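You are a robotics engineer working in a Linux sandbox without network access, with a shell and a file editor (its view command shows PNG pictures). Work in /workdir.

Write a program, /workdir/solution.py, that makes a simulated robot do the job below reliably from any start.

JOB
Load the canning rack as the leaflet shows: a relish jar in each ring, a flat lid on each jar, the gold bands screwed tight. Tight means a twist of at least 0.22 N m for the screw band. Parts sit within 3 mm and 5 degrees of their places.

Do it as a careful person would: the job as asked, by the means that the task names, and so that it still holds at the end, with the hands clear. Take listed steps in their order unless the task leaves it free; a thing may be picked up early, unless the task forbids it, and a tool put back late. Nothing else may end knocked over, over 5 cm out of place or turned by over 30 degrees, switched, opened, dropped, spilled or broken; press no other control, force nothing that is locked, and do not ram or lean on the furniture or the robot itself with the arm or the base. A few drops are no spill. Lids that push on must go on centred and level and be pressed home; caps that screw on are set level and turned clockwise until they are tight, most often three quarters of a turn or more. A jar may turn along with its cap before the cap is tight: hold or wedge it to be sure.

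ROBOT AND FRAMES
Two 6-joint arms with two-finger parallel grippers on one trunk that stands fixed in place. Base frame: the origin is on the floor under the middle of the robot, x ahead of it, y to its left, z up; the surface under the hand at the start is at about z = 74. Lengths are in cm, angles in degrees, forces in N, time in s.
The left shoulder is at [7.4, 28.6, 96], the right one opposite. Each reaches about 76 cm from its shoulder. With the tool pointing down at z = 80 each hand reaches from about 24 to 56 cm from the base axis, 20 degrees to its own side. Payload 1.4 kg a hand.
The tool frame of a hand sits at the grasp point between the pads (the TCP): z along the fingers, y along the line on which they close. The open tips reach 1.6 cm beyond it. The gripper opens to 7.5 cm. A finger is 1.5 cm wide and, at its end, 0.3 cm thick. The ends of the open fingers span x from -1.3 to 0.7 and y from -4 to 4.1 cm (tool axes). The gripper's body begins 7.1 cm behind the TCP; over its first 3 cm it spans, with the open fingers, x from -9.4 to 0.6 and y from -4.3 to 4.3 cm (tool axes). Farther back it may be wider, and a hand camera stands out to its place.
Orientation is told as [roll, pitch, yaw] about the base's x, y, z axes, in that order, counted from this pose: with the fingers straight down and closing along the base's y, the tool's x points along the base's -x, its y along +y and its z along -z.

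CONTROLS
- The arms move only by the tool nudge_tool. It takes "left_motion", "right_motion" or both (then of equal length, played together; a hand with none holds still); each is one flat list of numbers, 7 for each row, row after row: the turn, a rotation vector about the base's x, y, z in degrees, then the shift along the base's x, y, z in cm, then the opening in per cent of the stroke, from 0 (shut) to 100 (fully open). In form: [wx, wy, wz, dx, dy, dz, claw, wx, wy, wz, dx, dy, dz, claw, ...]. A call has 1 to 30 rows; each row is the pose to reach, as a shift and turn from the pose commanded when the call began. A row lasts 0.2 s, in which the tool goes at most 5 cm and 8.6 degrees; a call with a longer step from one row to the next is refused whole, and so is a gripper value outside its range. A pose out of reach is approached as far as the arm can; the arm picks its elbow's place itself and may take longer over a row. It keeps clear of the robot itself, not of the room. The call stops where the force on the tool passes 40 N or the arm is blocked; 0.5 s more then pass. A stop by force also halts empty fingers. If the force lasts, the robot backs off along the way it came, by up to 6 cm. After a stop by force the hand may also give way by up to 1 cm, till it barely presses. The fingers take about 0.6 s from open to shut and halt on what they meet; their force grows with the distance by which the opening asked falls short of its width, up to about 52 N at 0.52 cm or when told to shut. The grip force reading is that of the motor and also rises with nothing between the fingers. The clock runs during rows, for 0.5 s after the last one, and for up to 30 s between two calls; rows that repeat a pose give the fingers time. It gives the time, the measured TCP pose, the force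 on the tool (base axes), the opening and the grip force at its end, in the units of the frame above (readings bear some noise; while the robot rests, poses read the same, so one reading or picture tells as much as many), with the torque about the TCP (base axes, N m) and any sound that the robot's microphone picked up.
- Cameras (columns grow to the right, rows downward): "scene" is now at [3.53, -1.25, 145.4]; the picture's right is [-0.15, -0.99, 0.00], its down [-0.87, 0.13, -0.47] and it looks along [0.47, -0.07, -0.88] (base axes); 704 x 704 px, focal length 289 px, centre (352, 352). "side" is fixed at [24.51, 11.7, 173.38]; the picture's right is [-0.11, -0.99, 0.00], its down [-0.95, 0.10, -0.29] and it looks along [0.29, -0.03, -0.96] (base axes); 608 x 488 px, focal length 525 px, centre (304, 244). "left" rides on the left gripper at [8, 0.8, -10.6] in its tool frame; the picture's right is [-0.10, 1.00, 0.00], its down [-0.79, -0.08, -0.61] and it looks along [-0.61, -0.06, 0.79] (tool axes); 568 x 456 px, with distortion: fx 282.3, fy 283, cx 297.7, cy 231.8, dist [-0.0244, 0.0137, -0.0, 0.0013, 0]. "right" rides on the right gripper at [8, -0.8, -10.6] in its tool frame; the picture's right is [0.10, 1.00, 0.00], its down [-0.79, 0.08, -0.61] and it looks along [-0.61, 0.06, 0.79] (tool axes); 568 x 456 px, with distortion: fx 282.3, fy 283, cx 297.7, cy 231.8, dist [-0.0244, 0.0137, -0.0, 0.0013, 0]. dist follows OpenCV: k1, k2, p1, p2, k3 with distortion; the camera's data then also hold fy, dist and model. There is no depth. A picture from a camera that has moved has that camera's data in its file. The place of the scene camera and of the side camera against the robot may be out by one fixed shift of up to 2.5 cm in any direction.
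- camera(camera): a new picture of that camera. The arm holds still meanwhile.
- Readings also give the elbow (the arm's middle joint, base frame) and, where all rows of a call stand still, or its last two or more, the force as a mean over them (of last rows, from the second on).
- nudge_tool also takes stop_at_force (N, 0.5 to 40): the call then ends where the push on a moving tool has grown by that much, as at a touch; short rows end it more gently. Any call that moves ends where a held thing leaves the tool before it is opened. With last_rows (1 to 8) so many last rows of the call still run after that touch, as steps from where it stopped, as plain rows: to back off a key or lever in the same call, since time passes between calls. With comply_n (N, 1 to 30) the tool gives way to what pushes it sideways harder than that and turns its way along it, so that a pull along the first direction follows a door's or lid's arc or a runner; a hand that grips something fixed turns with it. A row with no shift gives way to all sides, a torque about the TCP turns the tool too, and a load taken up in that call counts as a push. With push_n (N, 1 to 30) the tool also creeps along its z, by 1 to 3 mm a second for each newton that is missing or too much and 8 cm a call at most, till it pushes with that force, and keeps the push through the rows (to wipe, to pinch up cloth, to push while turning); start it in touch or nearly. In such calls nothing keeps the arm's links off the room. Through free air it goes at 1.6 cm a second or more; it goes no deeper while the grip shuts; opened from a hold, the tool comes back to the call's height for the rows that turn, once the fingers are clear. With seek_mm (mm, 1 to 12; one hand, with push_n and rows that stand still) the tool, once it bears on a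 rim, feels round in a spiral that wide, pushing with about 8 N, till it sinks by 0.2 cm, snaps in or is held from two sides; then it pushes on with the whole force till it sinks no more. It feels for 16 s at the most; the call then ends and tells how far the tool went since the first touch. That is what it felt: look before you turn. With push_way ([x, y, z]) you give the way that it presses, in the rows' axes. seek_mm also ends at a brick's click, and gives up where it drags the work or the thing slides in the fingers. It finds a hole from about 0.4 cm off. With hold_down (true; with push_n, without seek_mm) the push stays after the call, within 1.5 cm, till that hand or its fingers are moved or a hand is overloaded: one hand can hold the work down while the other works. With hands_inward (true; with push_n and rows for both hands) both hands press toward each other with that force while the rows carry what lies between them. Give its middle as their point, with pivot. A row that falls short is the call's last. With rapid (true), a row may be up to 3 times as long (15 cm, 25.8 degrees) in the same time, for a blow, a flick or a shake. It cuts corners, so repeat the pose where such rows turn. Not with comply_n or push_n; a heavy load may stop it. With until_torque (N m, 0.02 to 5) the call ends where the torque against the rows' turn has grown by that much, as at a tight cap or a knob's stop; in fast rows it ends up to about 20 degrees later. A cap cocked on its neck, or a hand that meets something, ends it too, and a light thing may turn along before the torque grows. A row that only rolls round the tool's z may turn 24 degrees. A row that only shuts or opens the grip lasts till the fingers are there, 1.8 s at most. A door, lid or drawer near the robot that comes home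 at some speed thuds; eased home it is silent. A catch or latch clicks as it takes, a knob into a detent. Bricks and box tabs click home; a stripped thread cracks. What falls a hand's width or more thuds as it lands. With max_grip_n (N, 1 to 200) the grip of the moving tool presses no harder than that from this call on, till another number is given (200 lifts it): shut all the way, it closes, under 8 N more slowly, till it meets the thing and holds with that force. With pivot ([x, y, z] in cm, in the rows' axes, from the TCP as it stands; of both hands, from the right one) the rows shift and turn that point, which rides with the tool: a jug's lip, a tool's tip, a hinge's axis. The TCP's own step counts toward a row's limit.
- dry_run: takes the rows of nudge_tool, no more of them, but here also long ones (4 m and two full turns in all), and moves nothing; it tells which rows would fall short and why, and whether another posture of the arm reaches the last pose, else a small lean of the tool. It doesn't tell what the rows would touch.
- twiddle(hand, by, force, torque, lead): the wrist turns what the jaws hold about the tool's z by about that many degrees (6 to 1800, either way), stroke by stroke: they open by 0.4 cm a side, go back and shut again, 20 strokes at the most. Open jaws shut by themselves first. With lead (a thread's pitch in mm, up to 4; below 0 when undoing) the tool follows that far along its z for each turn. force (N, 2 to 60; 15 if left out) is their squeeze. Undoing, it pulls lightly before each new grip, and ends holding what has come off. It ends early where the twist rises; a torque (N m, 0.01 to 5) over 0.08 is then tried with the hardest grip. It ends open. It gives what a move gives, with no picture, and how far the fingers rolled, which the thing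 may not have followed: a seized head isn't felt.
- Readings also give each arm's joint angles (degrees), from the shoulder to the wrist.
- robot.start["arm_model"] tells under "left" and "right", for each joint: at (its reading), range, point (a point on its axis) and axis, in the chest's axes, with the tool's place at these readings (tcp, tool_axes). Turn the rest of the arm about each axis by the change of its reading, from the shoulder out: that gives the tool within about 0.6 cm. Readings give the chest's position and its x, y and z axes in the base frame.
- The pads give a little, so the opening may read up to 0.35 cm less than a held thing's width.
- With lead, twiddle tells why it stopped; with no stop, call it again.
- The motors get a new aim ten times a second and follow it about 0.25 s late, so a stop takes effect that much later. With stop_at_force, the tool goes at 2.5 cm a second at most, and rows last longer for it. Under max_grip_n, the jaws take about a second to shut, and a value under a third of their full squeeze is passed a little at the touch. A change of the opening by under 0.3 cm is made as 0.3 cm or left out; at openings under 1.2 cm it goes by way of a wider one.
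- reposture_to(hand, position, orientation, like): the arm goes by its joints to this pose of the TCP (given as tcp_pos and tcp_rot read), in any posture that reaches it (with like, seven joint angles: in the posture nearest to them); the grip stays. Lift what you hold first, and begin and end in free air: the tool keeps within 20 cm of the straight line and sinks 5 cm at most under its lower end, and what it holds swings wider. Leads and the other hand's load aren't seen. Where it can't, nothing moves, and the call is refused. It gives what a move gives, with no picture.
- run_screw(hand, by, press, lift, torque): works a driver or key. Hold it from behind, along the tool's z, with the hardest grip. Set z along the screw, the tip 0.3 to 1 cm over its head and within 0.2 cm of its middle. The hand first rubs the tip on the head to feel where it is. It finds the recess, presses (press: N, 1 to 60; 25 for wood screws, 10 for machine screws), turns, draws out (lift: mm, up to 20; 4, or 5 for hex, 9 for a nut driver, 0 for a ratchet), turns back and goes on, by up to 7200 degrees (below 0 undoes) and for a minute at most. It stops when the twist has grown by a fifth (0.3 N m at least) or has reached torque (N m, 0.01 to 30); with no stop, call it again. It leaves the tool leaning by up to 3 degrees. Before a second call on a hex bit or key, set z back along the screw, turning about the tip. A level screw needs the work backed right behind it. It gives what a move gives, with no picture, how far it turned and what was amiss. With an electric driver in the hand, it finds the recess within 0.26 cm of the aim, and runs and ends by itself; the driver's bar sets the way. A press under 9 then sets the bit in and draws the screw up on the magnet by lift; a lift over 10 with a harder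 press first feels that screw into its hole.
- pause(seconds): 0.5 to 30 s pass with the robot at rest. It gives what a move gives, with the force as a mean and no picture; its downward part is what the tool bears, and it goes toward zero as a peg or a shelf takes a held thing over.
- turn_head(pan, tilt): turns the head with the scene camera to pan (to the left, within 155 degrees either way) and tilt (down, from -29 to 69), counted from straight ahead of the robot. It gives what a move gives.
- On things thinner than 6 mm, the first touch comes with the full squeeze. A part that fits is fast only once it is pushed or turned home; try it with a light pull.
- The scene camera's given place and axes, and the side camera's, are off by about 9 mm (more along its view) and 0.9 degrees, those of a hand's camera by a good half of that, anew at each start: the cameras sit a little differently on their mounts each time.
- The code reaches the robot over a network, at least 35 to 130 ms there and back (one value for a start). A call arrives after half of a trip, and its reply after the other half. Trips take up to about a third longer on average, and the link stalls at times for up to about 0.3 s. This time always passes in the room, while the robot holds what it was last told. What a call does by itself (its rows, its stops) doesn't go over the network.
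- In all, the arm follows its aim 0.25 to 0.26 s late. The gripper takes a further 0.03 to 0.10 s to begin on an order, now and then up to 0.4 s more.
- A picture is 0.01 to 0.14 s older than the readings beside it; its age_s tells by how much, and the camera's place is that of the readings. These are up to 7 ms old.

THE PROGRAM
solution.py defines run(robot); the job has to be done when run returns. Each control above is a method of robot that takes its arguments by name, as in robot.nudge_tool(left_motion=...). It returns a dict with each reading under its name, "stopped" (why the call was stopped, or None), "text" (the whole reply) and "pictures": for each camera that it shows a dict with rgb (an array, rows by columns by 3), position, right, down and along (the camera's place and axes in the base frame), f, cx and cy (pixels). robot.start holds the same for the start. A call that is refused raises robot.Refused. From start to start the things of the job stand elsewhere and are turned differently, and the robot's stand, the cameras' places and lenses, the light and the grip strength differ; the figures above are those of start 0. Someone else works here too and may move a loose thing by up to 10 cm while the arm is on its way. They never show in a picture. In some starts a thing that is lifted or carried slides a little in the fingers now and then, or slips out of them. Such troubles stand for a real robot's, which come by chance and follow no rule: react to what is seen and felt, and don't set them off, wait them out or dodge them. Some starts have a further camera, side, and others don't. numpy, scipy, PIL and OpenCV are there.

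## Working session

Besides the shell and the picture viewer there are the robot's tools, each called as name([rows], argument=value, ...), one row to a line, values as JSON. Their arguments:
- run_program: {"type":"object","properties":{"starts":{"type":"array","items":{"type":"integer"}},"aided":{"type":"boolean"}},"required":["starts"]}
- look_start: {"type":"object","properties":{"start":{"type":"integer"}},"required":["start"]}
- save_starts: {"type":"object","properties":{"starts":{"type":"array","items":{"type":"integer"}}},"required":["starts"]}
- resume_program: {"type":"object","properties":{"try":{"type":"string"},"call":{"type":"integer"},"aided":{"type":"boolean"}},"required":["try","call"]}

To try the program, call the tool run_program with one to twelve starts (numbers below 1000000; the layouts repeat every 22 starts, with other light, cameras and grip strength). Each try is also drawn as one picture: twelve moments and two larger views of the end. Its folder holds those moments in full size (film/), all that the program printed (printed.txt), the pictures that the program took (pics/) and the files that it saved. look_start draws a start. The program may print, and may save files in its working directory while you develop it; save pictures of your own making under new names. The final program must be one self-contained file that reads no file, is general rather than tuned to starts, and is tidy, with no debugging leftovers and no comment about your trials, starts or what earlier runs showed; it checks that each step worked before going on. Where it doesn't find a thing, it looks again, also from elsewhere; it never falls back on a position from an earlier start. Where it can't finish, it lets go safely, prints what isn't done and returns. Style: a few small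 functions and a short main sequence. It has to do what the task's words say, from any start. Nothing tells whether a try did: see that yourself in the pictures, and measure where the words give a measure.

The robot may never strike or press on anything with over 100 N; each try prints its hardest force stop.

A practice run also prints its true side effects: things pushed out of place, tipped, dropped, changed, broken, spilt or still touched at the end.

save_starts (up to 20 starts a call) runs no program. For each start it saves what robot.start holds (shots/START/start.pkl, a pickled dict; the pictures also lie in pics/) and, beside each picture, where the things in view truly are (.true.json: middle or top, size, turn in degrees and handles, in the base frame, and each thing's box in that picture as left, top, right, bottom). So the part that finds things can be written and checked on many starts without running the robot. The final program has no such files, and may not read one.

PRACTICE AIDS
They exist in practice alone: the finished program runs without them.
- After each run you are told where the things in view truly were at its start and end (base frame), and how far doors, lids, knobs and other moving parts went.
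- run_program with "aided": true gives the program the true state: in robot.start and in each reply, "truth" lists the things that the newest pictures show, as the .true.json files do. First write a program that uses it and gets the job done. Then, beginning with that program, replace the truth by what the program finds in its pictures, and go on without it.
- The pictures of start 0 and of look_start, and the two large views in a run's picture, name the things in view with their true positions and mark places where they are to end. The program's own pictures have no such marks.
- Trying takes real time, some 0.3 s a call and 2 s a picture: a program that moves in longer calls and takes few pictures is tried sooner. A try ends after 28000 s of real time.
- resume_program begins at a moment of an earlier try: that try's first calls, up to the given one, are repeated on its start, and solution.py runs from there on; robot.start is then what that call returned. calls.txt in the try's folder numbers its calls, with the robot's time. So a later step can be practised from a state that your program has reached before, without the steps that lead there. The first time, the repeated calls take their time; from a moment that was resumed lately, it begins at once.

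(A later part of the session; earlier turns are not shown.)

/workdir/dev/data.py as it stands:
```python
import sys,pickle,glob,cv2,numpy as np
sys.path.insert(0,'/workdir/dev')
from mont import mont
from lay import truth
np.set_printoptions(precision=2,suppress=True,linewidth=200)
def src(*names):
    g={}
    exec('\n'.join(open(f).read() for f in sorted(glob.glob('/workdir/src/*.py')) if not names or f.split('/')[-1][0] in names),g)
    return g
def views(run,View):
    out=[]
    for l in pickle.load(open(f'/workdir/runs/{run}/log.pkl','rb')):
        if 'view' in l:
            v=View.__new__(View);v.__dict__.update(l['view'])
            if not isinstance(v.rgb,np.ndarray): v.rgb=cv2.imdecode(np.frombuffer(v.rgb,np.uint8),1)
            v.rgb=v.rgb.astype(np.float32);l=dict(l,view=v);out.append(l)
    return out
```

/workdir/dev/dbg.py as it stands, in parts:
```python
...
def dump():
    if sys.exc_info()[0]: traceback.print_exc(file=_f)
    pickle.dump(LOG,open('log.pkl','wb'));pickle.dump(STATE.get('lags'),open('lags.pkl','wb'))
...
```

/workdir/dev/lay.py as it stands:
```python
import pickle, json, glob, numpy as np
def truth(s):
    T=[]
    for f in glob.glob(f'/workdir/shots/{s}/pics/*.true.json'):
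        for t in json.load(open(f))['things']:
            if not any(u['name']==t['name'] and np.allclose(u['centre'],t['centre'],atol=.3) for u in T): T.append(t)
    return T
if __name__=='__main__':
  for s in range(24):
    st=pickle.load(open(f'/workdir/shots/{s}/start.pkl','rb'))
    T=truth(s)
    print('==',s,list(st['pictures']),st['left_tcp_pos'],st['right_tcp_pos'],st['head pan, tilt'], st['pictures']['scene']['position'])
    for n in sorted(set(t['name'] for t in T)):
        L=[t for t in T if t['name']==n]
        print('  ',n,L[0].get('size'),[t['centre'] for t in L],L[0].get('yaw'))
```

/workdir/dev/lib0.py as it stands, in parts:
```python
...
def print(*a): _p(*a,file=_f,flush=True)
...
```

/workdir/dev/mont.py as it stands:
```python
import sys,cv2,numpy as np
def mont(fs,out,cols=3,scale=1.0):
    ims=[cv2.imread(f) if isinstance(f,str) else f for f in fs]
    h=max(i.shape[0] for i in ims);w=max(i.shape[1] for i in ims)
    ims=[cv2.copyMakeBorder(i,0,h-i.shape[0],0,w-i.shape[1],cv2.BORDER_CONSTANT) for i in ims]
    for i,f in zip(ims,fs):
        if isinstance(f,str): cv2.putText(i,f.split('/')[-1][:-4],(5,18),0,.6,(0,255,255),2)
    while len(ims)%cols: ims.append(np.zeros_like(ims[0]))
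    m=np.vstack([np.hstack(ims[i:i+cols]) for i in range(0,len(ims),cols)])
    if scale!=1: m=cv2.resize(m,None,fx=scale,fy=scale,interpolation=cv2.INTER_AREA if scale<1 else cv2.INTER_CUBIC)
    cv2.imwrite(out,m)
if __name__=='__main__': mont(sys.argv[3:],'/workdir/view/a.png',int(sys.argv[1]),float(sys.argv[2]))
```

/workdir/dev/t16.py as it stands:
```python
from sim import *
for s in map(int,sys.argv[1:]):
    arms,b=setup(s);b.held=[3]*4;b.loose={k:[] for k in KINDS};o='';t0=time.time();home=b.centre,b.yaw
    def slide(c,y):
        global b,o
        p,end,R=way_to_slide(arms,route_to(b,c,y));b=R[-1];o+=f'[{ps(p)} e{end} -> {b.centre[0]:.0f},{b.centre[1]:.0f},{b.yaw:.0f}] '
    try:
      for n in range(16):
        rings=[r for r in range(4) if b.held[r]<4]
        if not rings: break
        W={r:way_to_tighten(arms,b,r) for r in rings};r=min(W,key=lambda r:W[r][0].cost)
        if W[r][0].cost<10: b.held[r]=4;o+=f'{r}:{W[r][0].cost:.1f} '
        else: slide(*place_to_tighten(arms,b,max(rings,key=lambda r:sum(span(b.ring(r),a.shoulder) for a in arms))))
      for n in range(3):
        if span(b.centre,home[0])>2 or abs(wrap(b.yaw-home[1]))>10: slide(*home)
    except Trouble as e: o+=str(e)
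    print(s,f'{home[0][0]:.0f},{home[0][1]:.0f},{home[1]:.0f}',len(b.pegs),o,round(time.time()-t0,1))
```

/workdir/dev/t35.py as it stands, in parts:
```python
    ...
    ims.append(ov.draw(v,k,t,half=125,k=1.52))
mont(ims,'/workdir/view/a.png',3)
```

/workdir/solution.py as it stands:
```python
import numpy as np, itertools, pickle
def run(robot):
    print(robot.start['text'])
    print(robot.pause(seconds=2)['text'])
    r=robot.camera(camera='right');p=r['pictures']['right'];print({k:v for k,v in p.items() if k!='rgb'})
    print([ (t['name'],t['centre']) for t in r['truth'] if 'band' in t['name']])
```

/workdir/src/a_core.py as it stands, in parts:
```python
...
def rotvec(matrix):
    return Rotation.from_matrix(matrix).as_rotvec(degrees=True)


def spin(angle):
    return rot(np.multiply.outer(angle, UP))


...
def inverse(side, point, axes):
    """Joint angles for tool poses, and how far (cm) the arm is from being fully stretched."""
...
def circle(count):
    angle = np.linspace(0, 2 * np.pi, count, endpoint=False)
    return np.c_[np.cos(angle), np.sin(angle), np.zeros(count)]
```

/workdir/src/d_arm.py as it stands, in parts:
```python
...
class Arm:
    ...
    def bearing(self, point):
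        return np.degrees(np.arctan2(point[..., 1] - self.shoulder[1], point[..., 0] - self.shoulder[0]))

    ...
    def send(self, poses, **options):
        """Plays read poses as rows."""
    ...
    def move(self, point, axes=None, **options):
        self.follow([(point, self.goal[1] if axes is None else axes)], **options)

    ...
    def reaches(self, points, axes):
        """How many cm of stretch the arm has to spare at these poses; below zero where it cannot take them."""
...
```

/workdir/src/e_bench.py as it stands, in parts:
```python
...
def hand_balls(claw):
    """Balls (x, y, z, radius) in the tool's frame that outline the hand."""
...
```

resume_program(try="021_start1", call=433, aided=true)

```text
start 1: the program ran to its end; ended at 812 s after 2 calls; force stops 1, the hardest at 40 N; side effects: cn band3 is still touched; picture: runs/022_start1/film.png
truly, at the start (base frame, cm): canning rack middle [39.0, 12.0, 76.6], turned -88.0 degrees; relish jar middle [42.5, 43.0, 77.9], turned 112.0 degrees; flat lid middle [25.9, -9.6, 76.4], turned -101.0 degrees; relish jar middle [54.9, 44.2, 77.9], turned -173.0 degrees; flat lid middle [24.3, -18.1, 76.4], turned -101.0 degrees; relish jar middle [32.6, 30.0, 77.9], turned 137.0 degrees; flat lid middle [34.1, -11.1, 76.4], turned -101.0 degrees; relish jar middle [53.8, 31.5, 77.9], turned 34.0 degrees; flat lid middle [32.5, -19.6, 76.4], turned -101.0 degrees; screw band middle [43.0, -9.0, 74.7], turned -90.0 degrees; screw band middle [46.6, -17.3, 74.7], turned -85.0 degrees; screw band middle [54.9, -6.8, 74.7], turned 86.0 degrees; screw band middle [63.6, -14.1, 74.7], turned 141.0 degrees; peg board middle [29.2, -14.6, 75.1], turned -101.0 degrees; white pizza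 box lid flap middle [37.5, -31.9, 74.1], turned to 0.0 degrees (shut 90.0, open 0.0); white pizza box left lid wing middle [27.4, -42.2, 74.1], turned to 0.0 degrees (shut 90.0, open 0.0)
truly, at the end (base frame, cm): canning rack middle [39.0, 12.0, 76.6], turned -88.0 degrees; relish jar middle [34.3, 16.5, 78.7], turned 89.0 degrees; flat lid middle [34.3, 16.6, 82.6], turned 119.0 degrees; relish jar middle [43.8, 17.1, 78.7], turned 152.0 degrees; flat lid middle [44.1, 7.5, 82.6], turned 28.0 degrees; relish jar middle [44.1, 7.5, 78.7], turned 106.0 degrees; flat lid middle [34.5, 7.2, 82.6], turned 113.0 degrees; relish jar middle [34.5, 7.1, 78.7], turned 120.0 degrees; flat lid middle [43.8, 17.1, 82.6], turned 34.0 degrees; screw band middle [34.3, 16.5, 82.2], turned 2.0 degrees; screw band middle [34.5, 7.1, 82.2], turned 43.0 degrees; screw band middle [45.6, 8.8, 85.3], turned 179.0 degrees; screw band middle [63.6, -14.1, 74.7], turned 141.0 degrees; canning leaflet middle [70.0, 16.9, 87.3], turned -89.0 degrees; peg board middle [29.2, -14.6, 75.1], turned -101.0 degrees; white pizza box lid flap middle [37.5, -31.9, 74.1], turned to 0.0 degrees (shut 90.0, open 0.0)
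truly, parts that move: white pizza box lid flap turns from 90 (shut) to 0 (open) degrees: 0 at the start, 0 to 0 on the way, 0 at the end; white pizza box left lid wing turns from 90 (shut) to 0 (open) degrees: 0 at the start, 0 to 0 on the way, 0 at the end; white pizza box lid turns from 90 (shut) to 0 (open) degrees: 0 at the start, 0 to 0 on the way, 0 at the end; white pizza box right lid wing turns from 90 (shut) to 0 (open) degrees: 0 at the start, 0 to 0 on the way, 0 at the end
time_s: 809.3
left_tcp_pos: [24.23, 39.79, 100.96]
left_tcp_rot: [-3.0, -6.9, 3.7]
left_wrist_force: [-0.5, 0.1, 0.3]
left_mean force: [-0.18, -0.16, -0.25]
left_moment: [0.03, -0.01, 0.0]
left_grip_width: 7.01
left_grasp_force: 0.2
left_joint angles: [-27.8, -9.7, 0.0, 105.8, 78.8, 84.4, -24.0]
left_elbow: [3.79, 28.9, 122.0]
right_tcp_pos: [45.8, 11.27, 90.92]
right_tcp_rot: [-15.7, -23.1, 126.4]
right_wrist_force: [-6.9, -6.8, -3.4]
right_mean force: [-6.78, -6.03, -2.66]
right_moment: [0.52, -0.54, 0.04]
right_grip_width: 5.7
right_grasp_force: 35.5
right_joint angles: [44.5, 64.2, 0.0, 23.8, 72.1, 70.4, -75.3]
right_elbow: [24.41, -12.01, 107.51]
right joints allow a turn about the tool's z of: [0.0, -40.0]
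chest position: [0.01, -0.01, 96.01]
chest axes: [[1.0, 0.0, 0.0], [0.0, 1.0, 0.0], [0.0, 0.0, 1.0]]
head pan, tilt: [0.0, 59.9]
time_s: 811.5
left_tcp_pos: [24.23, 39.79, 100.97]
left_tcp_rot: [-3.0, -6.9, 3.7]
left_wrist_force: [-0.5, 0.2, -0.3]
left_mean force: [-0.24, -0.28, 0.08]
left_moment: [0.0, -0.01, -0.01]
left_grip_width: 7.01
left_grasp_force: 0.0
left_joint angles: [-27.8, -9.7, 0.0, 105.8, 78.8, 84.4, -24.0]
left_elbow: [3.91, 28.89, 122.0]
right_tcp_pos: [45.42, 10.7, 87.81]
right_tcp_rot: [-12.2, -22.4, 124.8]
right_wrist_force: [6.2, 5.8, 1.7]
right_mean force: [-13.06, -11.63, -6.23]
right_moment: [-0.05, -0.02, 0.0]
right_grip_width: 5.7
right_grasp_force: 35.4
right_joint angles: [44.4, 64.6, 0.0, 29.3, 69.4, 70.6, -75.2]
right_elbow: [24.49, -11.91, 107.29]
chest position: [0.0, -0.01, 96.01]
chest axes: [[1.0, 0.0, 0.0001], [0.0, 1.0, 0.0], [-0.0001, 0.0, 1.0]]
head pan, tilt: [0.0, 59.9]
stops so far: 1, the hardest at 40 N
stopped (right hand): the force on the tool passed its limit at 40 N (the readings are from after the stop); the commanded pose is now the measured one
{'position': array([50.56,  0.23, 94.  ]), 'right': array([-0.7957, -0.5684, -0.2093]), 'down': array([-0.4439,  0.3119,  0.84  ]), 'along': array([-0.4121,  0.7614, -0.5005]), 'f': 282.3, 'cx': 297.7, 'cy': 231.8, 'fy': 283.0, 'dist': array([-0.0244,  0.0137, -0.    ,  0.0013,  0.    ]), 'model': 'radial', 'age_s': 0.031}
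[('screw band', [34.3, 16.5, 82.2]), ('screw band', [34.5, 7.1, 82.2]), ('screw band', [45.8, 8.9, 85.6]), ('screw band', [63.6, -14.1, 74.7])]
```

```bash
cd /workdir; cat > dev/x_stretch.py <<'E'

np.set_printoptions(precision=2,suppress=True,linewidth=200)
import pickle
def run(robot):
    arms=[Arm(robot,n) for n in SIDE]
    for arm in arms: arm.move(PARK*[1,arm.side,1],aim(0,10),speed=18)
    arm=arms[1];out=[]
    rng=np.random.default_rng(0)
    for i in range(260):
        p=np.array([rng.uniform(14,40),rng.uniform(-10,40),rng.uniform(76,90)]);h=arm.bearing(p)+rng.uniform(-90,90);pi=rng.uniform(5,60);a=aim(h,pi)
        if arm.reaches(p[None],a[None])[0]<1: continue
        t=robot.dry_run(right_motion=[*rotvec(a@arm.sent[1].T),*(p-arm.sent[0]),100])['text']
        out.append((p,h,pi,t))
    pickle.dump(out,open('dry.pkl','wb'))
    for heading,pitch,z in((119,20,92),(45,20,92),(45,45,92),(20,65,92)):
        axes=aim(heading,pitch);u=np.array([.707,.707,0]);P=arm.shoulder*[1,1,0]+UP*z+np.outer(np.arange(30,80,.02),u)
        S=inverse(-1,P,np.broadcast_to(axes,(len(P),3,3)))[1]
        for s in(6,3,2,1.4,1,.7,.45,.25,.1):
            p=P[np.argmin(abs(S-s))]
            try:
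                if s<6: arm.move(p-u*6,axes,speed=18)
                arm.move(p,axes,speed=10,rest=2);r=arm.reply;m=arm.read[0]-p
                arm.send([arm.sent]*8);r2=arm.reply
                print(heading,pitch,s,'miss',m,r['right_wrist_force'],'later',arm.read[0]-p,r2['right_mean force'],r2['right_joint angles'][3])
            except Trouble as e: print(heading,pitch,s,e);break
        arm.move(P[np.argmin(abs(S-6))],axes)
E
cat src/*.py dev/x_stretch.py > solution.py
```

```text
(no output)
```

run_program(starts=[1], aided=true)

```text
start 1: the program ran to its end; ended at 257 s after 282 calls; force stops 0; side effects: none; picture: runs/023_start1/film.png
truly, at the start (base frame, cm): canning rack middle [39.0, 12.0, 76.6], turned -88.0 degrees; relish jar middle [42.5, 43.0, 77.9], turned 112.0 degrees; flat lid middle [25.9, -9.6, 76.4], turned -101.0 degrees; relish jar middle [54.9, 44.2, 77.9], turned -173.0 degrees; flat lid middle [24.3, -18.1, 76.4], turned -101.0 degrees; relish jar middle [32.6, 30.0, 77.9], turned 137.0 degrees; flat lid middle [34.1, -11.1, 76.4], turned -101.0 degrees; relish jar middle [53.8, 31.5, 77.9], turned 34.0 degrees; flat lid middle [32.5, -19.6, 76.4], turned -101.0 degrees; screw band middle [43.0, -9.0, 74.7], turned -90.0 degrees; screw band middle [46.6, -17.3, 74.7], turned -85.0 degrees; screw band middle [54.9, -6.8, 74.7], turned 86.0 degrees; screw band middle [63.6, -14.1, 74.7], turned 141.0 degrees; peg board middle [29.2, -14.6, 75.1], turned -101.0 degrees; white pizza box lid flap middle [37.5, -31.9, 74.1], turned to 0.0 degrees (shut 90.0, open 0.0); white pizza box left lid wing middle [27.4, -42.2, 74.1], turned to 0.0 degrees (shut 90.0, open 0.0)
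truly, at the end (base frame, cm): canning rack middle [39.0, 12.0, 76.6], turned -88.0 degrees; relish jar middle [42.5, 43.0, 77.9], turned 112.0 degrees; flat lid middle [25.9, -9.6, 76.4], turned -101.0 degrees; relish jar middle [54.9, 44.2, 77.9], turned -173.0 degrees; flat lid middle [24.3, -18.1, 76.4], turned -101.0 degrees; relish jar middle [32.6, 30.0, 77.9], turned 137.0 degrees; flat lid middle [34.1, -11.1, 76.4], turned -101.0 degrees; relish jar middle [53.8, 31.5, 77.9], turned 34.0 degrees; flat lid middle [32.5, -19.6, 76.4], turned -101.0 degrees; screw band middle [43.0, -9.0, 74.7], turned -90.0 degrees; screw band middle [46.6, -17.3, 74.7], turned -85.0 degrees; screw band middle [54.9, -6.8, 74.7], turned 86.0 degrees; screw band middle [63.6, -14.1, 74.7], turned 141.0 degrees; canning leaflet middle [70.0, 16.9, 87.3], turned -89.0 degrees; peg board middle [29.2, -14.6, 75.1], turned -101.0 degrees
truly, parts that move: white pizza box lid flap turns from 90 (shut) to 0 (open) degrees: 0 at the start, 0 to 0 on the way, 0 at the end; white pizza box left lid wing turns from 90 (shut) to 0 (open) degrees: 0 at the start, 0 to 0 on the way, 0 at the end; white pizza box lid turns from 90 (shut) to 0 (open) degrees: 0 at the start, 0 to 0 on the way, 0 at the end
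 miss [-0.09 -0.11 -0.27] [-5.0, -5.0, -2.7] later [-0.08 -0.1  -0.25] [-5.02, -5.28, -2.63] 41.3
45 20 1 miss [-0.19 -0.2  -0.22] [-5.2, -5.8, -2.4] later [-0.14 -0.11 -0.12] [-5.3, -5.59, -2.61] 37.5
45 20 0.7 miss [0.   0.04 0.23] [-6.6, -6.9, -2.3] later [-0.06 -0.07  0.07] [-4.96, -5.39, -2.28] 33.7
45 20 0.45 miss [-0.05 -0.11  0.27] [-5.8, -7.9, -3.3] later [0.03 0.01 0.53] [-6.08, -5.95, -2.24] 29.9
45 20 0.25 miss [0.16 0.14 0.55] [-6.2, -5.7, -1.9] later [0.05 0.05 0.71] [-6.16, -6.36, -2.15] 26.9
45 20 0.1 miss [0.23 0.23 1.28] [-5.0, -5.2, -1.3] later [-0.23 -0.24 -1.62] [-9.43, -9.53, -4.21] 27.9
45 45 6 miss [ 0.13 -0.05  0.61] [-1.7, -2.8, 0.7] later [ 0.09 -0.02  0.62] [1.17, 1.32, 1.16] 69.0
45 45 3 miss [ 0.05 -0.11  0.22] [-2.6, -2.9, -2.0] later [ 0.05 -0.1   0.22] [-2.66, -2.68, -0.77] 54.0
45 45 2 miss [ 0.07 -0.11  0.18] [-3.4, -3.5, -1.5] later [ 0.07 -0.11  0.19] [-3.01, -2.94, -0.99] 46.8
45 45 1.4 miss [-0.08 -0.2  -0.13] [-9.0, -8.5, -1.5] later [ 0.03 -0.12  0.14] [-2.37, -2.46, -0.7] 42.1
45 45 1 miss [-0.11 -0.22 -0.42] [-4.9, -5.3, -2.0] later [-0.03 -0.17 -0.22] [-5.29, -5.56, -2.08] 38.4
45 45 0.7 miss [-0.13 -0.27 -0.44] [-6.2, -7.3, -2.6] later [-0.04 -0.14 -0.09] [-5.4, -5.7, -2.02] 35.3
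45 45 0.45 miss [-0.11 -0.15  0.2 ] [-8.0, -8.7, -2.5] later [ 0.04 -0.04  0.6 ] [-6.81, -7.11, -1.94] 32.1
45 45 0.25 miss [0.21 0.07 1.56] [-8.1, -8.5, -1.8] later [ 0.1  -0.04  0.88] [-7.07, -7.05, -1.58] 27.5
45 45 0.1 miss [0.23 0.12 1.67] [-6.8, -7.9, -1.0] later [-0.35 -0.45 -1.12] [-6.71, -6.8, -2.2] 26.8
20 65 6 miss [0.13 0.06 0.81] [1.0, 2.0, 1.2] later [0.12 0.06 0.77] [1.43, 1.41, 1.12] 69.2
20 65 3 miss [-0.17 -0.07  0.34] [-3.1, -3.5, 0.1] later [-0.16 -0.07  0.34] [-2.64, -3.23, -0.33] 54.7
20 65 2 miss [-0.13 -0.01  0.38] [-3.0, -2.2, -1.9] later [-0.12 -0.01  0.39] [-2.99, -3.64, -0.56] 47.5
20 65 1.4 miss [-0.21 -0.04  0.06] [-3.6, -3.7, -1.5] later [-0.2  -0.03  0.07] [-3.05, -3.72, -0.48] 42.2
20 65 1 miss [-0.23 -0.06  0.02] [-3.1, -4.2, -1.2] later [-0.22 -0.05  0.04] [-3.35, -3.97, -0.74] 38.8
20 65 0.7 miss [-0.32 -0.13 -0.68] [-5.8, -6.6, -1.1] later [-0.19 -0.03 -0.24] [-5.08, -6.32, -1.18] 35.0
20 65 0.45 miss [-0.29 -0.08  0.14] [-6.5, -9.0, -1.6] later [-0.19  0.02  0.53] [-6.11, -7.82, -1.06] 32.8
20 65 0.25 miss [-0.04  0.19  1.5 ] [-7.6, -8.5, -1.0] later [-0.11  0.09  1.17] [-7.01, -8.25, -0.63] 28.2
20 65 0.1 miss [0.03 0.29 1.28] [-6.4, -6.2, -1.1] later [-0.23 -0.02  0.31] [-5.28, -6.22, -0.81] 26.4
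```

```bash
cd /workdir; head -12 runs/023_start1/printed.txt; cd dev; cat > t36.py <<'E'
from data import *
globals().update(src())
D=pickle.load(open('/workdir/runs/023_start1/dry.pkl','rb'));print(len(D));import collections
print(collections.Counter(t.split('\n')[0][:70].split('short')[0] for *_,t in D).most_common(6))
R=[]
for p,h,pi,t in D:
    a=aim(h,pi);j,_=inverse(-1,p,a);w=p+a@[-4.4,0,-16.63];cam=p+a@[8.8,0,-11.7]
    R.append((('body' in t),*p,h,pi,j[0],*w,*cam))
R=np.array(R);o=np.argsort(R[:,6])
for r in R[o][::-1][:70]: print(r.round(0).astype(int))
E
python3 t36.py
```

```text
119 20 6 miss [ 0.08 -0.09  0.1 ] [-2.0, -1.9, -0.6] later [ 0.08 -0.09  0.1 ] [-1.41, -1.56, -0.65] 69.7
119 20 3 miss [ 0.18 -0.11  0.2 ] [-3.3, -2.4, -0.7] later [ 0.18 -0.1   0.2 ] [-2.18, -2.07, -0.97] 53.5
119 20 2 miss [ 0.19 -0.07  0.2 ] [-1.8, -1.7, -0.6] later [ 0.19 -0.07  0.2 ] [-2.23, -2.1, -0.73] 46.1
119 20 1.4 miss [ 0.43  0.21 -0.23] [-5.3, -4.9, -3.1] later [ 0.44  0.23 -0.21] [-5.47, -4.85, -3.09] 41.9
119 20 1 miss [ 1.14  0.84 -0.22] [-6.0, -5.4, -2.7] later [ 1.22  0.93 -0.1 ] [-5.77, -5.0, -3.67] 38.2
119 20 0.7 miss [2.11 1.83 0.17] [-8.2, -6.3, -5.7] later [2.19 1.9  0.38] [-7.13, -5.84, -4.7] 34.3
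119 20 0.45 miss [3.39 3.03 1.04] [-10.7, -8.4, -6.6] later [3.55 3.18 1.32] [-8.7, -7.24, -5.72] 29.7
119 20 0.25 miss [3.97 3.58 1.74] [-9.6, -8.0, -6.5] later [4.08 3.68 1.63] [-9.22, -7.34, -5.88] 27.8
119 20 0.1 miss [4.21 3.82 1.97] [-8.9, -7.1, -5.9] later [4.46 4.08 1.64] [-8.81, -6.98, -6.08] 26.4
45 20 6 miss [-0.05 -0.08  0.17] [-1.5, -2.9, -1.1] later [-0.06 -0.07  0.17] [-1.39, -2.11, -0.76] 69.8
45 20 3 miss [ 0.01 -0.06  0.13] [-1.5, -2.4, -0.7] later [ 0.01 -0.05  0.13] [-2.36, -2.79, -1.13] 53.7
45 20 2 miss [0.03 0.01 0.13] [-1.9, -3.0, -1.7] later [0.04 0.01 0.14] [-2.78, -3.31, -1.24] 46.2
172
[('every row is in reach', 121), ('right hand would fall ', 51)]
[  0  15   0  89  12  52  92   5  -3 103   1  -3  90]
[ 1 19 16 83  0 59 89  7 16 96  4 16 82]
[ 1 17 18 77 13 49 88  7 16 92  3 15 78]
[ 1 17 26 80 23 52 88  8 22 94  4 21 80]
[  1  14  23  87  50  52  88   7  15 100   5  12  87]
[  1  15   2  88  48  56  88   7  -7 101   5  -9  87]
[ 1 19 21 83 19 54 86  9 18 96  6 17 83]
[  1  16   5  85  32  44  84   9   1 100   4  -2  87]
[ 1 19 12 83 17 48 84 10  9 98  5  7 84]
[ 1 14 31 83 71 38 84 12 25 99 10 18 87]
[ 1 16  2 84 54 60 83  9 -7 96  7 -9 82]
[  1  15  -1  77  43  43  82   9  -6  92   5 -10  80]
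[  1  16  -1  83  45  51  82   9  -9  97   6 -12  84]
[  1  14  19  79 166  11  82  13  19  96  25  16  88]
[  1  14  22  80 104  19  81  14  20  97  17  10  88]
[  1  16  17  78 133   6  80  14  19  95  23   9  89]
[  0  20  30  88  56  50  80  15  22 102  12  18  89]
[  1  14  34  81 104  56  79  17  23  94  18  20  80]
[ 1 19 27 77 64 27 78 17 24 94 13 16 84]
[  1  14  26  86 108  39  78  16  19 102  19  12  90]
[ 1 15 23 79 94 49 78 15 14 93 16  9 80]
[ 1 27 27 80 18 52 78 18 24 94 14 23 80]
[ 1 17 21 80 57 15 78 17 21 97 11 11 89]
[  1  14  26  85 110  43  77  17  18 101  19  13  88]
[  1  22  19  78 -15  29  77  18  20  95   9  22  84]
[  1  14   8  77 105  20  77  15   7  94  17  -4  85]
[ 1 21 25 84 64 41 76 18 18 99 15 12 87]
[  0  27  14  88   6  52  76  17  13 101  12  12  88]
[  0  17   3  88  39  32  76  14   0 105   7  -6  94]
[  1  17   2  87  62  53  75  12  -7 101  10 -11  87]
[ 1 19 21 76  5 14 75 20 21 93  8 19 85]
[  1  18  10  87  62  37  75  15   4 102  12  -3  91]
[ 1 23 19 83 44 40 74 18 14 99 13  9 87]
[  1  14  -2  84  93  10  74  14   0 101  15 -12  94]
[  1  19   9  77 113  10  74  18  11  94  23   0  87]
[ 1 16  9 81 88 41 73 16  1 96 16 -5 84]
[  0  24  18  90  57  51  73  18  10 104  16   6  90]
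[  1  18  13  87  26   8  72  20  13 104   9   8  98]
[  0  22   9  86  35  34  72  17   5 102  11   1  90]
[  0  29  14  89 -12  43  72  21  16 104  15  17  91]
[ 1 26 10 80 16 41 72 18  8 96 12  6 83]
[ 1 28 13 80 15 43 72 20 11 95 14  9 83]
[  0  23  10  88  56  54  71  17   1 102  15  -2  88]
[  0  22  -1  85   6  37  71  16  -1 101   8  -2  90]
[  0  27  28  89  66  53  71  23  18 102  21  14  89]
[  0  18  10  89  84  37  71  18   3 105  17  -4  93]
[  0  27  16  88  41  51  71  20   9 102  16   6  89]
[  1  16  17  79 115  50  70  20   8  93  22   4  80]
[ 1 24  9 79 29 28 69 20  7 96 12  3 86]
[  1  23   7  88  57  57  69  17  -3 100  15  -5  86]
[ 0 24 14 79 42 17 68 23 13 96 15  6 88]
[ 0 33 16 83 10 47 68 24 15 97 19 14 84]
[  0  20  -3  87   0  24  68  17  -3 104   7  -3  94]
[ 0 31 32 80 72 55 68 27 22 93 26 18 80]
[  0  23  12  90  79  19  67  23  10 107  21   0  98]
[  1  14  20  77 148  58  67  24  14  90  27  12  76]
[  1  22  20  81 115  38  67  25  14  97  28   7  85]
[  0  27  21  88  68  26  67  26  18 105  23   9  95]
[  0  25  21  86  85  45  67  24  12 101  24   6  88]
[ 1 25  9 78 51 39 67 20  3 93 16 -2 81]
[  0  22  14  88 148  25  67  25  13 105  33   8  95]
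[  1  24   1  82  49  60  66  16  -9  94  14 -10  80]
[  1  18   4  86  83  54  66  17  -7  99  16 -10  86]
[  0  23  25  90 109  55  65  27  14 103  28  11  89]
[  1  18  19  87 140  52  65  26  12 100  29   9  87]
[  0  31   7  84 -30  36  64  25  10 100  19  14  88]
[  0  28   1  87  -4  37  64  21   2 103  14   2  91]
[  0  29  18  87  75  21  64  29  16 104  26   6  95]
[  1  15  -4  85  98  39  63  16 -11 101  17 -18  89]
[  0  32  12  88  26  39  63  26   9 103  19   6  91]
```

```bash
cd /workdir/dev; cat > t36.py <<'E'
from data import *
globals().update(src())
D=pickle.load(open('/workdir/runs/023_start1/dry.pkl','rb'));B=hand_balls(100)
y=np.array(['body' in t for *_,t in D]);C=np.array([p+B[:,:3]@aim(h,pi).T for p,h,pi,t in D])
print([t for *_,t in D if 'short' in t and 'body' not in t][:2])
res=[]
for X in np.arange(12,22,.5):
  for Z in np.arange(84,98,1):
    a,b=C[...,0]-X,C[...,2]-Z;g=(np.where((a>0)&(b>0),np.hypot(a,b),np.maximum(a,b))-B[:,3]).min(1)
    res.append((((g<0)!=y).sum(),((g>0)&y).sum(),X,Z,g))
res.sort(key=lambda r:r[0])
for r in res[:6]: print(r[:4])
g=res[0][4]
for i in np.flatnonzero((g<0)!=y): print(D[i][0],round(D[i][1]),round(D[i][2]),round(g[i],1),y[i],inverse(-1,D[i][0],aim(D[i][1],D[i][2]))[0],D[i][3][-120:].replace('\n',' '))
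E
python3 t36.py
```

```text
[]
(np.int64(5), np.int64(1), np.float64(16.5), np.int64(86))
(np.int64(6), np.int64(2), np.float64(16.0), np.int64(86))
(np.int64(6), np.int64(6), np.float64(16.5), np.int64(85))
(np.int64(6), np.int64(5), np.float64(17.0), np.int64(85))
(np.int64(6), np.int64(0), np.float64(17.0), np.int64(86))
(np.int64(7), np.int64(7), np.float64(15.5), np.int64(85))
[23.74 13.66 79.03] 42 17 -0.3 False [ 68.28  47.68  80.5   36.26  -7.56 -25.3 ] every row is in reach
[26.85 13.62 87.51] 6 52 -0.1 False [ 76.1   36.07  89.28  31.61 -47.81 -60.15] every row is in reach
[21.69 19.78 80.98] 115 38 0.1 True [67.07 46.8  81.94 24.   26.93 41.31]  posture reaches the last pose from here; it does with the tool turned by [-13.0, 3.0, 6.0] degrees about the base axes)
[27.13 -5.73 82.29] 11 34 -0.8 False [ 56.07   8.66 137.16   8.53 -23.18 -39.35] every row is in reach
[23.98 -4.67 83.66] 31 38 -0.5 False [ 60.91  -0.05 145.78  -0.21 -17.88 -24.09] every row is in reach
```

```bash
cd /workdir; cat > dev/x_stretch.py <<'E'

np.set_printoptions(precision=1,suppress=True,linewidth=200)
def run(robot):
    arms=[Arm(robot,n) for n in SIDE]
    for arm in arms: arm.move(PARK*[1,arm.side,1],aim(0,10),speed=18)
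    f=open('out.txt','w')
    arm=arms[1];bear=30
    u=spin(bear)[:,0]
    for pitch in (20,45):
      for sw in (-80,-55,-30,0,30,55,80):
        axes=aim(bear+sw,pitch);P=arm.shoulder*[1,1,0]+UP*90+np.outer(np.arange(30,80,.02),u)
        J,S=inverse(-1,P,np.broadcast_to(axes,(len(P),3,3)));o=''
        arm.move(P[np.argmin(abs(S-5))],axes,speed=18)
        for s in(2.5,1.8,1.3,.9,.6,.4):
            p=P[np.argmin(abs(S-s))]
            try:
                arm.move(p,axes,speed=10,rest=3);m=(arm.read[0]-p)@spin(bear);o+=f' {s}:{m[::2]}{np.linalg.norm(rotvec(arm.read[1]@axes.T)):.0f}'
            except Trouble as e: o+=str(e);break
        print(pitch,sw,J[np.argmin(abs(S-1))][3:],o,file=f,flush=True)
        arm.move(P[np.argmin(abs(S-5))],axes)
E
cat src/*.py dev/x_stretch.py > solution.py
```

```text
(no output)
```

run_program(starts=[13], aided=true)

```text
start 13: the program ran to its end; ended at 195 s after 114 calls; force stops 0; side effects: none; picture: runs/024_start13/film.png
truly, at the start (base frame, cm): canning rack middle [37.3, 7.5, 76.6], turned -3.0 degrees; relish jar middle [33.6, 42.1, 77.9], turned -47.0 degrees; flat lid middle [25.0, -11.2, 76.4], turned -97.0 degrees; relish jar middle [35.4, 26.9, 77.9], turned 15.0 degrees; flat lid middle [23.9, -19.7, 76.4], turned -97.0 degrees; relish jar middle [44.4, 25.9, 77.9], turned -9.0 degrees; flat lid middle [33.3, -12.2, 76.4], turned -97.0 degrees; relish jar middle [53.5, 30.3, 77.9], turned -89.0 degrees; flat lid middle [32.2, -20.7, 76.4], turned -97.0 degrees; screw band middle [46.7, -10.7, 74.7], turned -89.0 degrees; screw band middle [56.9, -3.9, 74.7], turned -152.0 degrees; screw band middle [62.7, -19.0, 74.7], turned 149.0 degrees; screw band middle [48.9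, -21.2, 74.7], turned 138.0 degrees; peg board middle [28.6, -16.0, 75.1], turned -97.0 degrees; white pizza box lid flap middle [37.5, -31.9, 74.1], turned to 0.0 degrees (shut 90.0, open 0.0); white pizza box lid middle [37.5, -42.5, 74.1], turned to 0.0 degrees (shut 90.0, open 0.0)
truly, at the end (base frame, cm): canning rack middle [37.3, 7.5, 76.6], turned -3.0 degrees; relish jar middle [33.6, 42.1, 77.9], turned -47.0 degrees; flat lid middle [25.0, -11.2, 76.4], turned -97.0 degrees; relish jar middle [35.4, 26.9, 77.9], turned 15.0 degrees; flat lid middle [23.9, -19.7, 76.4], turned -97.0 degrees; relish jar middle [44.4, 25.9, 77.9], turned -9.0 degrees; flat lid middle [33.3, -12.2, 76.4], turned -97.0 degrees; relish jar middle [53.5, 30.3, 77.9], turned -89.0 degrees; flat lid middle [32.2, -20.7, 76.4], turned -97.0 degrees; screw band middle [46.7, -10.7, 74.7], turned -89.0 degrees; screw band middle [56.9, -3.9, 74.7], turned -152.0 degrees; screw band middle [62.7, -19.0, 74.7], turned 149.0 degrees; screw band middle [48.9, -21.2, 74.7], turned 138.0 degrees; peg board middle [28.6, -16.0, 75.1], turned -97.0 degrees; canning leaflet middle [72.6, 11.7, 87.3], turned -90.0 degrees; white pizza box lid flap middle [37.5, -31.9, 74.1], turned to 0.0 degrees (shut 90.0, open 0.0)
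truly, parts that move: white pizza box lid flap turns from 90 (shut) to 0 (open) degrees: 0 at the start, 0 to 0 on the way, 0 at the end; white pizza box lid turns from 90 (shut) to 0 (open) degrees: 0 at the start, 0 to 0 on the way, 0 at the end; white pizza box left lid wing turns from 90 (shut) to 0 (open) degrees: 0 at the start, 0 to 0 on the way, 0 at the end; white pizza box left back ear turns from 90 (shut) to 0 (open) degrees: 0 at the start, 0 to 0 on the way, 0 at the end
```

```bash
cd /workdir; cat runs/024_start13/out.txt
```

```text
20 -80 [ 83.1 -19.8 -81.3]  2.5:[-0.   0.1]0 1.8:[0.  0.1]0 1.3:[0.2 0.1]0 0.9:[0.5 0.2]1 0.6:[1.5 0.1]3 0.4:[ 1.8 -0.1]4
20 -55 [ 74.6 -16.6 -54.8]  2.5:[-0.   0.2]0 1.8:[0.1 0.1]0 1.3:[0.1 0.1]0 0.9:[0.1 0.1]0 0.6:[0.1 0.2]0 0.4:[-0.  -0.1]0
20 -30 [ 68.4 -10.1 -29.3]  2.5:[0.  0.3]1 1.8:[0.1 0.2]1 1.3:[0.2 0.2]1 0.9:[0.1 0.2]1 0.6:[0.1 0.1]1 0.4:[ 0.  -0.1]0
20 0 [65.6  0.   0. ]  2.5:[-0.   0.2]1 1.8:[0.  0.2]1 1.3:[0.  0.1]1 0.9:[0.1 0.2]1 0.6:[-0.  -0.1]1 0.4:[-0. -0.]1
20 30 [68.4 10.1 29.3]  2.5:[0.1 0.2]0 1.8:[-0.   0.2]0 1.3:[-0.   0.2]1 0.9:[0.1 0.2]0 0.6:[0.  0.2]1 0.4:[0.  0.1]0
20 55 [74.6 16.6 54.8]  2.5:[0.  0.1]1 1.8:[0.1 0.1]0 1.3:[0.2 0.1]1 0.9:[0.2 0.1]1 0.6:[0.  0.1]0 0.4:[0.1 0.2]1
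20 80 [83.1 19.8 81.3]  2.5:[-0.1  0.2]0 1.8:[0.  0.1]0 1.3:[0.1 0.2]0 0.9:[0.5 0.3]2 0.6:[1.6 0.1]4 0.4:[2.6 0.4]6
45 -80 [ 83.3 -45.  -89.7]  2.5:[0.1 0. ]1 1.8:[0.  0.1]0 1.3:[0. 0.]0 0.9:[ 0.1 -0.1]0 0.6:[0.3 0.1]1 0.4:[ 1.4 -0.1]4
45 -55 [ 57.9 -38.9 -53.8]  2.5:[0.  0.3]1 1.8:[0.  0.2]0 1.3:[0.  0.2]1 0.9:[0.1 0.2]1 0.6:[0.  0.2]1 0.4:[0.1 0.2]0
45 -30 [ 41.9 -23.6 -25.9]  2.5:[-0.1  0.4]0 1.8:[0.  0.3]0 1.3:[-0.   0.3]0 0.9:[-0.1  0.3]0 0.6:[-0.1  0. ]0 0.4:[-0.   0.1]0
45 0 [35.9  0.   0. ]  2.5:[0.1 0.3]1 1.8:[0.1 0.3]1 1.3:[0.1 0.2]1 0.9:[0.  0.1]0 0.6:[0.1 0.4]1 0.4:[-0.  0.]0
45 30 [41.9 23.6 25.9]  2.5:[0.1 0.3]1 1.8:[0.1 0.3]1 1.3:[0.  0.3]1 0.9:[-0.   0.2]0 0.6:[0.1 0.3]1 0.4:[-0.   0.1]0
45 55 [57.9 38.9 53.8]  2.5:[-0.1  0.3]1 1.8:[0.1 0.2]1 1.3:[0.1 0.1]1 0.9:[0.  0.1]0 0.6:[0.  0.2]0 0.4:[ 0. -0.]0
45 80 [83.3 45.  89.7]  2.5:[0.2 0.2]1 1.8:[0.  0.2]1 1.3:[0.2 0.2]1 0.9:[0.8 0.1]2 0.6:[2.  0.1]5 0.4:[3.5 0.6]9
```

```bash
cd /workdir/dev; (python3 t16.py 0 1 2 3 4 5 6 7 8 9 10 > /tmp/a.txt 2>&1 &  python3 t16.py 11 12 13 14 15 16 17 18 19 20 21 > /tmp/b.txt 2>&1; wait); cat /tmp/a.txt /tmp/b.txt; cat > t37.py <<'E'
from sim import *
ims=[]
for s in range(22):
    T=truth(s)+(truth(s+22) if s<18 else []);im=np.full((300,390,3),255,np.uint8);P=lambda c:(int(195-c[1]*3),int(300-c[0]*3))
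    for t in T:
        r={'canning rack':11,'relish jar':3,'flat lid':2.5,'screw band':2.9,'peg board':10}.get(t['name'])
        col={'canning rack':(90,90,90),'relish jar':(0,150,0),'flat lid':(200,0,0),'screw band':(0,150,220),'peg board':(150,150,200)}.get(t['name'],(200,200,200))
        cv2.circle(im,P(t['centre']),int((r or 1)*3),col,1 if r else -1)
        if t['name']=='canning rack':
            for e in(0,180): cv2.circle(im,P(t['centre']+spin(t['yaw']+e)[:,0]*11),3,(0,0,255),-1)
        if 'canning leaflet' in t['name']:
            d=spin(t['yaw'])[:,0]*20;cv2.line(im,P(t['centre']+d),P(t['centre']-d),(0,0,0),2)
    for y in(30,-30): cv2.circle(im,P((6,y)),4,(0,0,0),-1)
    cv2.putText(im,str(s),(3,14),0,.6,(0,0,0),1);cv2.rectangle(im,(0,0),(389,299),(0,0,0));ims.append(im)
mont(ims,'/workdir/view/a.png',5)
E
python3 t37.py
```

```text
0 58,0,-138 4 [r p33 h42 c-56.8 e0 -> 48,1,-153] 3:7.0 0:7.1 1:7.2 2:7.4 [r p33 h27 c-56.8 e0 -> 58,0,-138]  2.6
1 39,12,-88 4 3:6.9 2:7.0 0:7.1 1:7.3  0.9
2 49,3,-89 4 3:7.0 2:7.1 0:7.3 1:7.7  0.8
3 32,41,-90 4 [l p10 h90 c-196.5 e180 -> 38,35,-240] 1:7.7 [l p20 h-60 c-53.5 e0 -> 38,35,-201] [l p20 h-21 c-62.6 e0 -> 38,35,-248] [l p20 h-248 c-233.1 e0 -> 38,35,-428] 3:7.5 [l p10 h-248 c-113.8 e180 -> 38,35,-511] 0:8.0 [l p10 h-331 c-133.8 e180 -> 38,35,-409] [l p33 h-49 c-34.5 e180 -> 38,35,-386] no hand can slide the rack 10.4
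4 38,10,-90 4 3:6.8 2:6.9 0:7.0 1:7.1  0.8
5 55,-2,-142 4 3:8.8 [r p33 h38 c-46.8 e0 -> 48,-1,-157] 0:7.1 1:7.2 2:7.4 [r p33 h23 c-46.8 e0 -> 55,-2,-142]  2.0
6 48,-2,-121 4 3:7.0 2:7.1 0:7.4 1:8.1  0.8
7 38,35,-90 4 3:9.3 [l p10 h90 c-146.4 e180 -> 36,33,-195] 1:7.6 [l p10 h-15 c-126.1 e180 -> 36,33,-285] 2:7.6 [l p10 h-105 c-166.1 e180 -> 36,33,-165] 0:7.2 [l p10 h15 c-106.4 e180 -> 38,35,-90]  4.8
8 50,5,-136 4 0:7.4 3:8.3 2:9.6 [r p33 h44 c-26.8 e0 -> 48,5,-151] 1:7.4 [r p33 h29 c-26.8 e0 -> 50,5,-136]  1.8
9 43,4,-87 4 3:6.9 2:6.9 0:7.1 1:7.1  1.2
10 54,4,-144 4 3:7.8 0:8.0 [r p33 h36 c-46.5 e0 -> 50,3,-174] 1:7.8 2:8.0 [r p33 h6 c-46.5 e0 -> 54,4,-144]  3.1
11 50,-0,-129 4 3:7.0 2:7.4 0:7.9 [r p33 h51 c-26.5 e0 -> 48,-1,-114] 1:7.2 [r p33 h66 c-26.5 e0 -> 50,-0,-129]  2.3
12 44,5,58 4 1:6.9 3:7.2 0:7.3 2:7.3  0.9
13 37,8,-3 4 2:6.8 1:6.9 3:7.0 0:7.1  0.9
14 53,6,-90 4 3:7.1 2:7.1 [r p33 h90 c-36.2 e0 -> 48,3,-90] 0:7.2 1:7.6 [r p33 h90 c-36.2 e0 -> 53,6,-90]  2.4
15 44,-6,135 4 0:6.9 3:7.3 1:7.4 [l p33 h315 c-26.7 e0 -> 44,-5,120] 2:7.2 [l p33 h300 c-26.7 e0 -> 44,-6,135]  1.5
16 56,-2,-59 4 2:7.8 [l p33 h301 c-46.2 e180 -> 50,1,-89] 3:7.1 0:7.8 1:8.3 [l p33 h271 c-46.2 e180 -> 56,-2,-59]  2.5
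17 48,1,-135 4 0:7.4 2:7.4 3:7.6 [r p33 h45 c-26.8 e0 -> 48,1,-150] 1:7.6 [r p33 h30 c-26.8 e0 -> 48,1,-135]  1.5
18 50,17,-87 4 3:7.1 0:8.9 2:9.6 [r p33 h93 c-55.9 e0 -> 46,9,-87] 1:7.9 [r p33 h93 c-55.9 e0 -> 50,17,-87]  5.4
19 48,-5,-136 4 2:7.4 3:7.4 0:8.5 [r p33 h44 c-26.8 e0 -> 48,-5,-151] 1:7.9 [r p33 h29 c-26.8 e0 -> 48,-5,-136]  1.3
20 56,8,-135 4 0:8.8 [r p33 h45 c-66.4 e0 -> 50,11,-180] 3:7.1 1:7.7 [r p33 h0 c-106.4 e0 -> 50,11,-105] 2:7.4 [r p33 h75 c-46.5 e0 -> 56,8,-135]  5.4
21 31,18,-9 4 3:6.9 2:7.0 0:7.1 [l p10 h-9 c-26.9 e0 -> 32,17,6] 1:7.9 [l p10 h6 c-26.9 e0 -> 31,18,-9]  1.9
```

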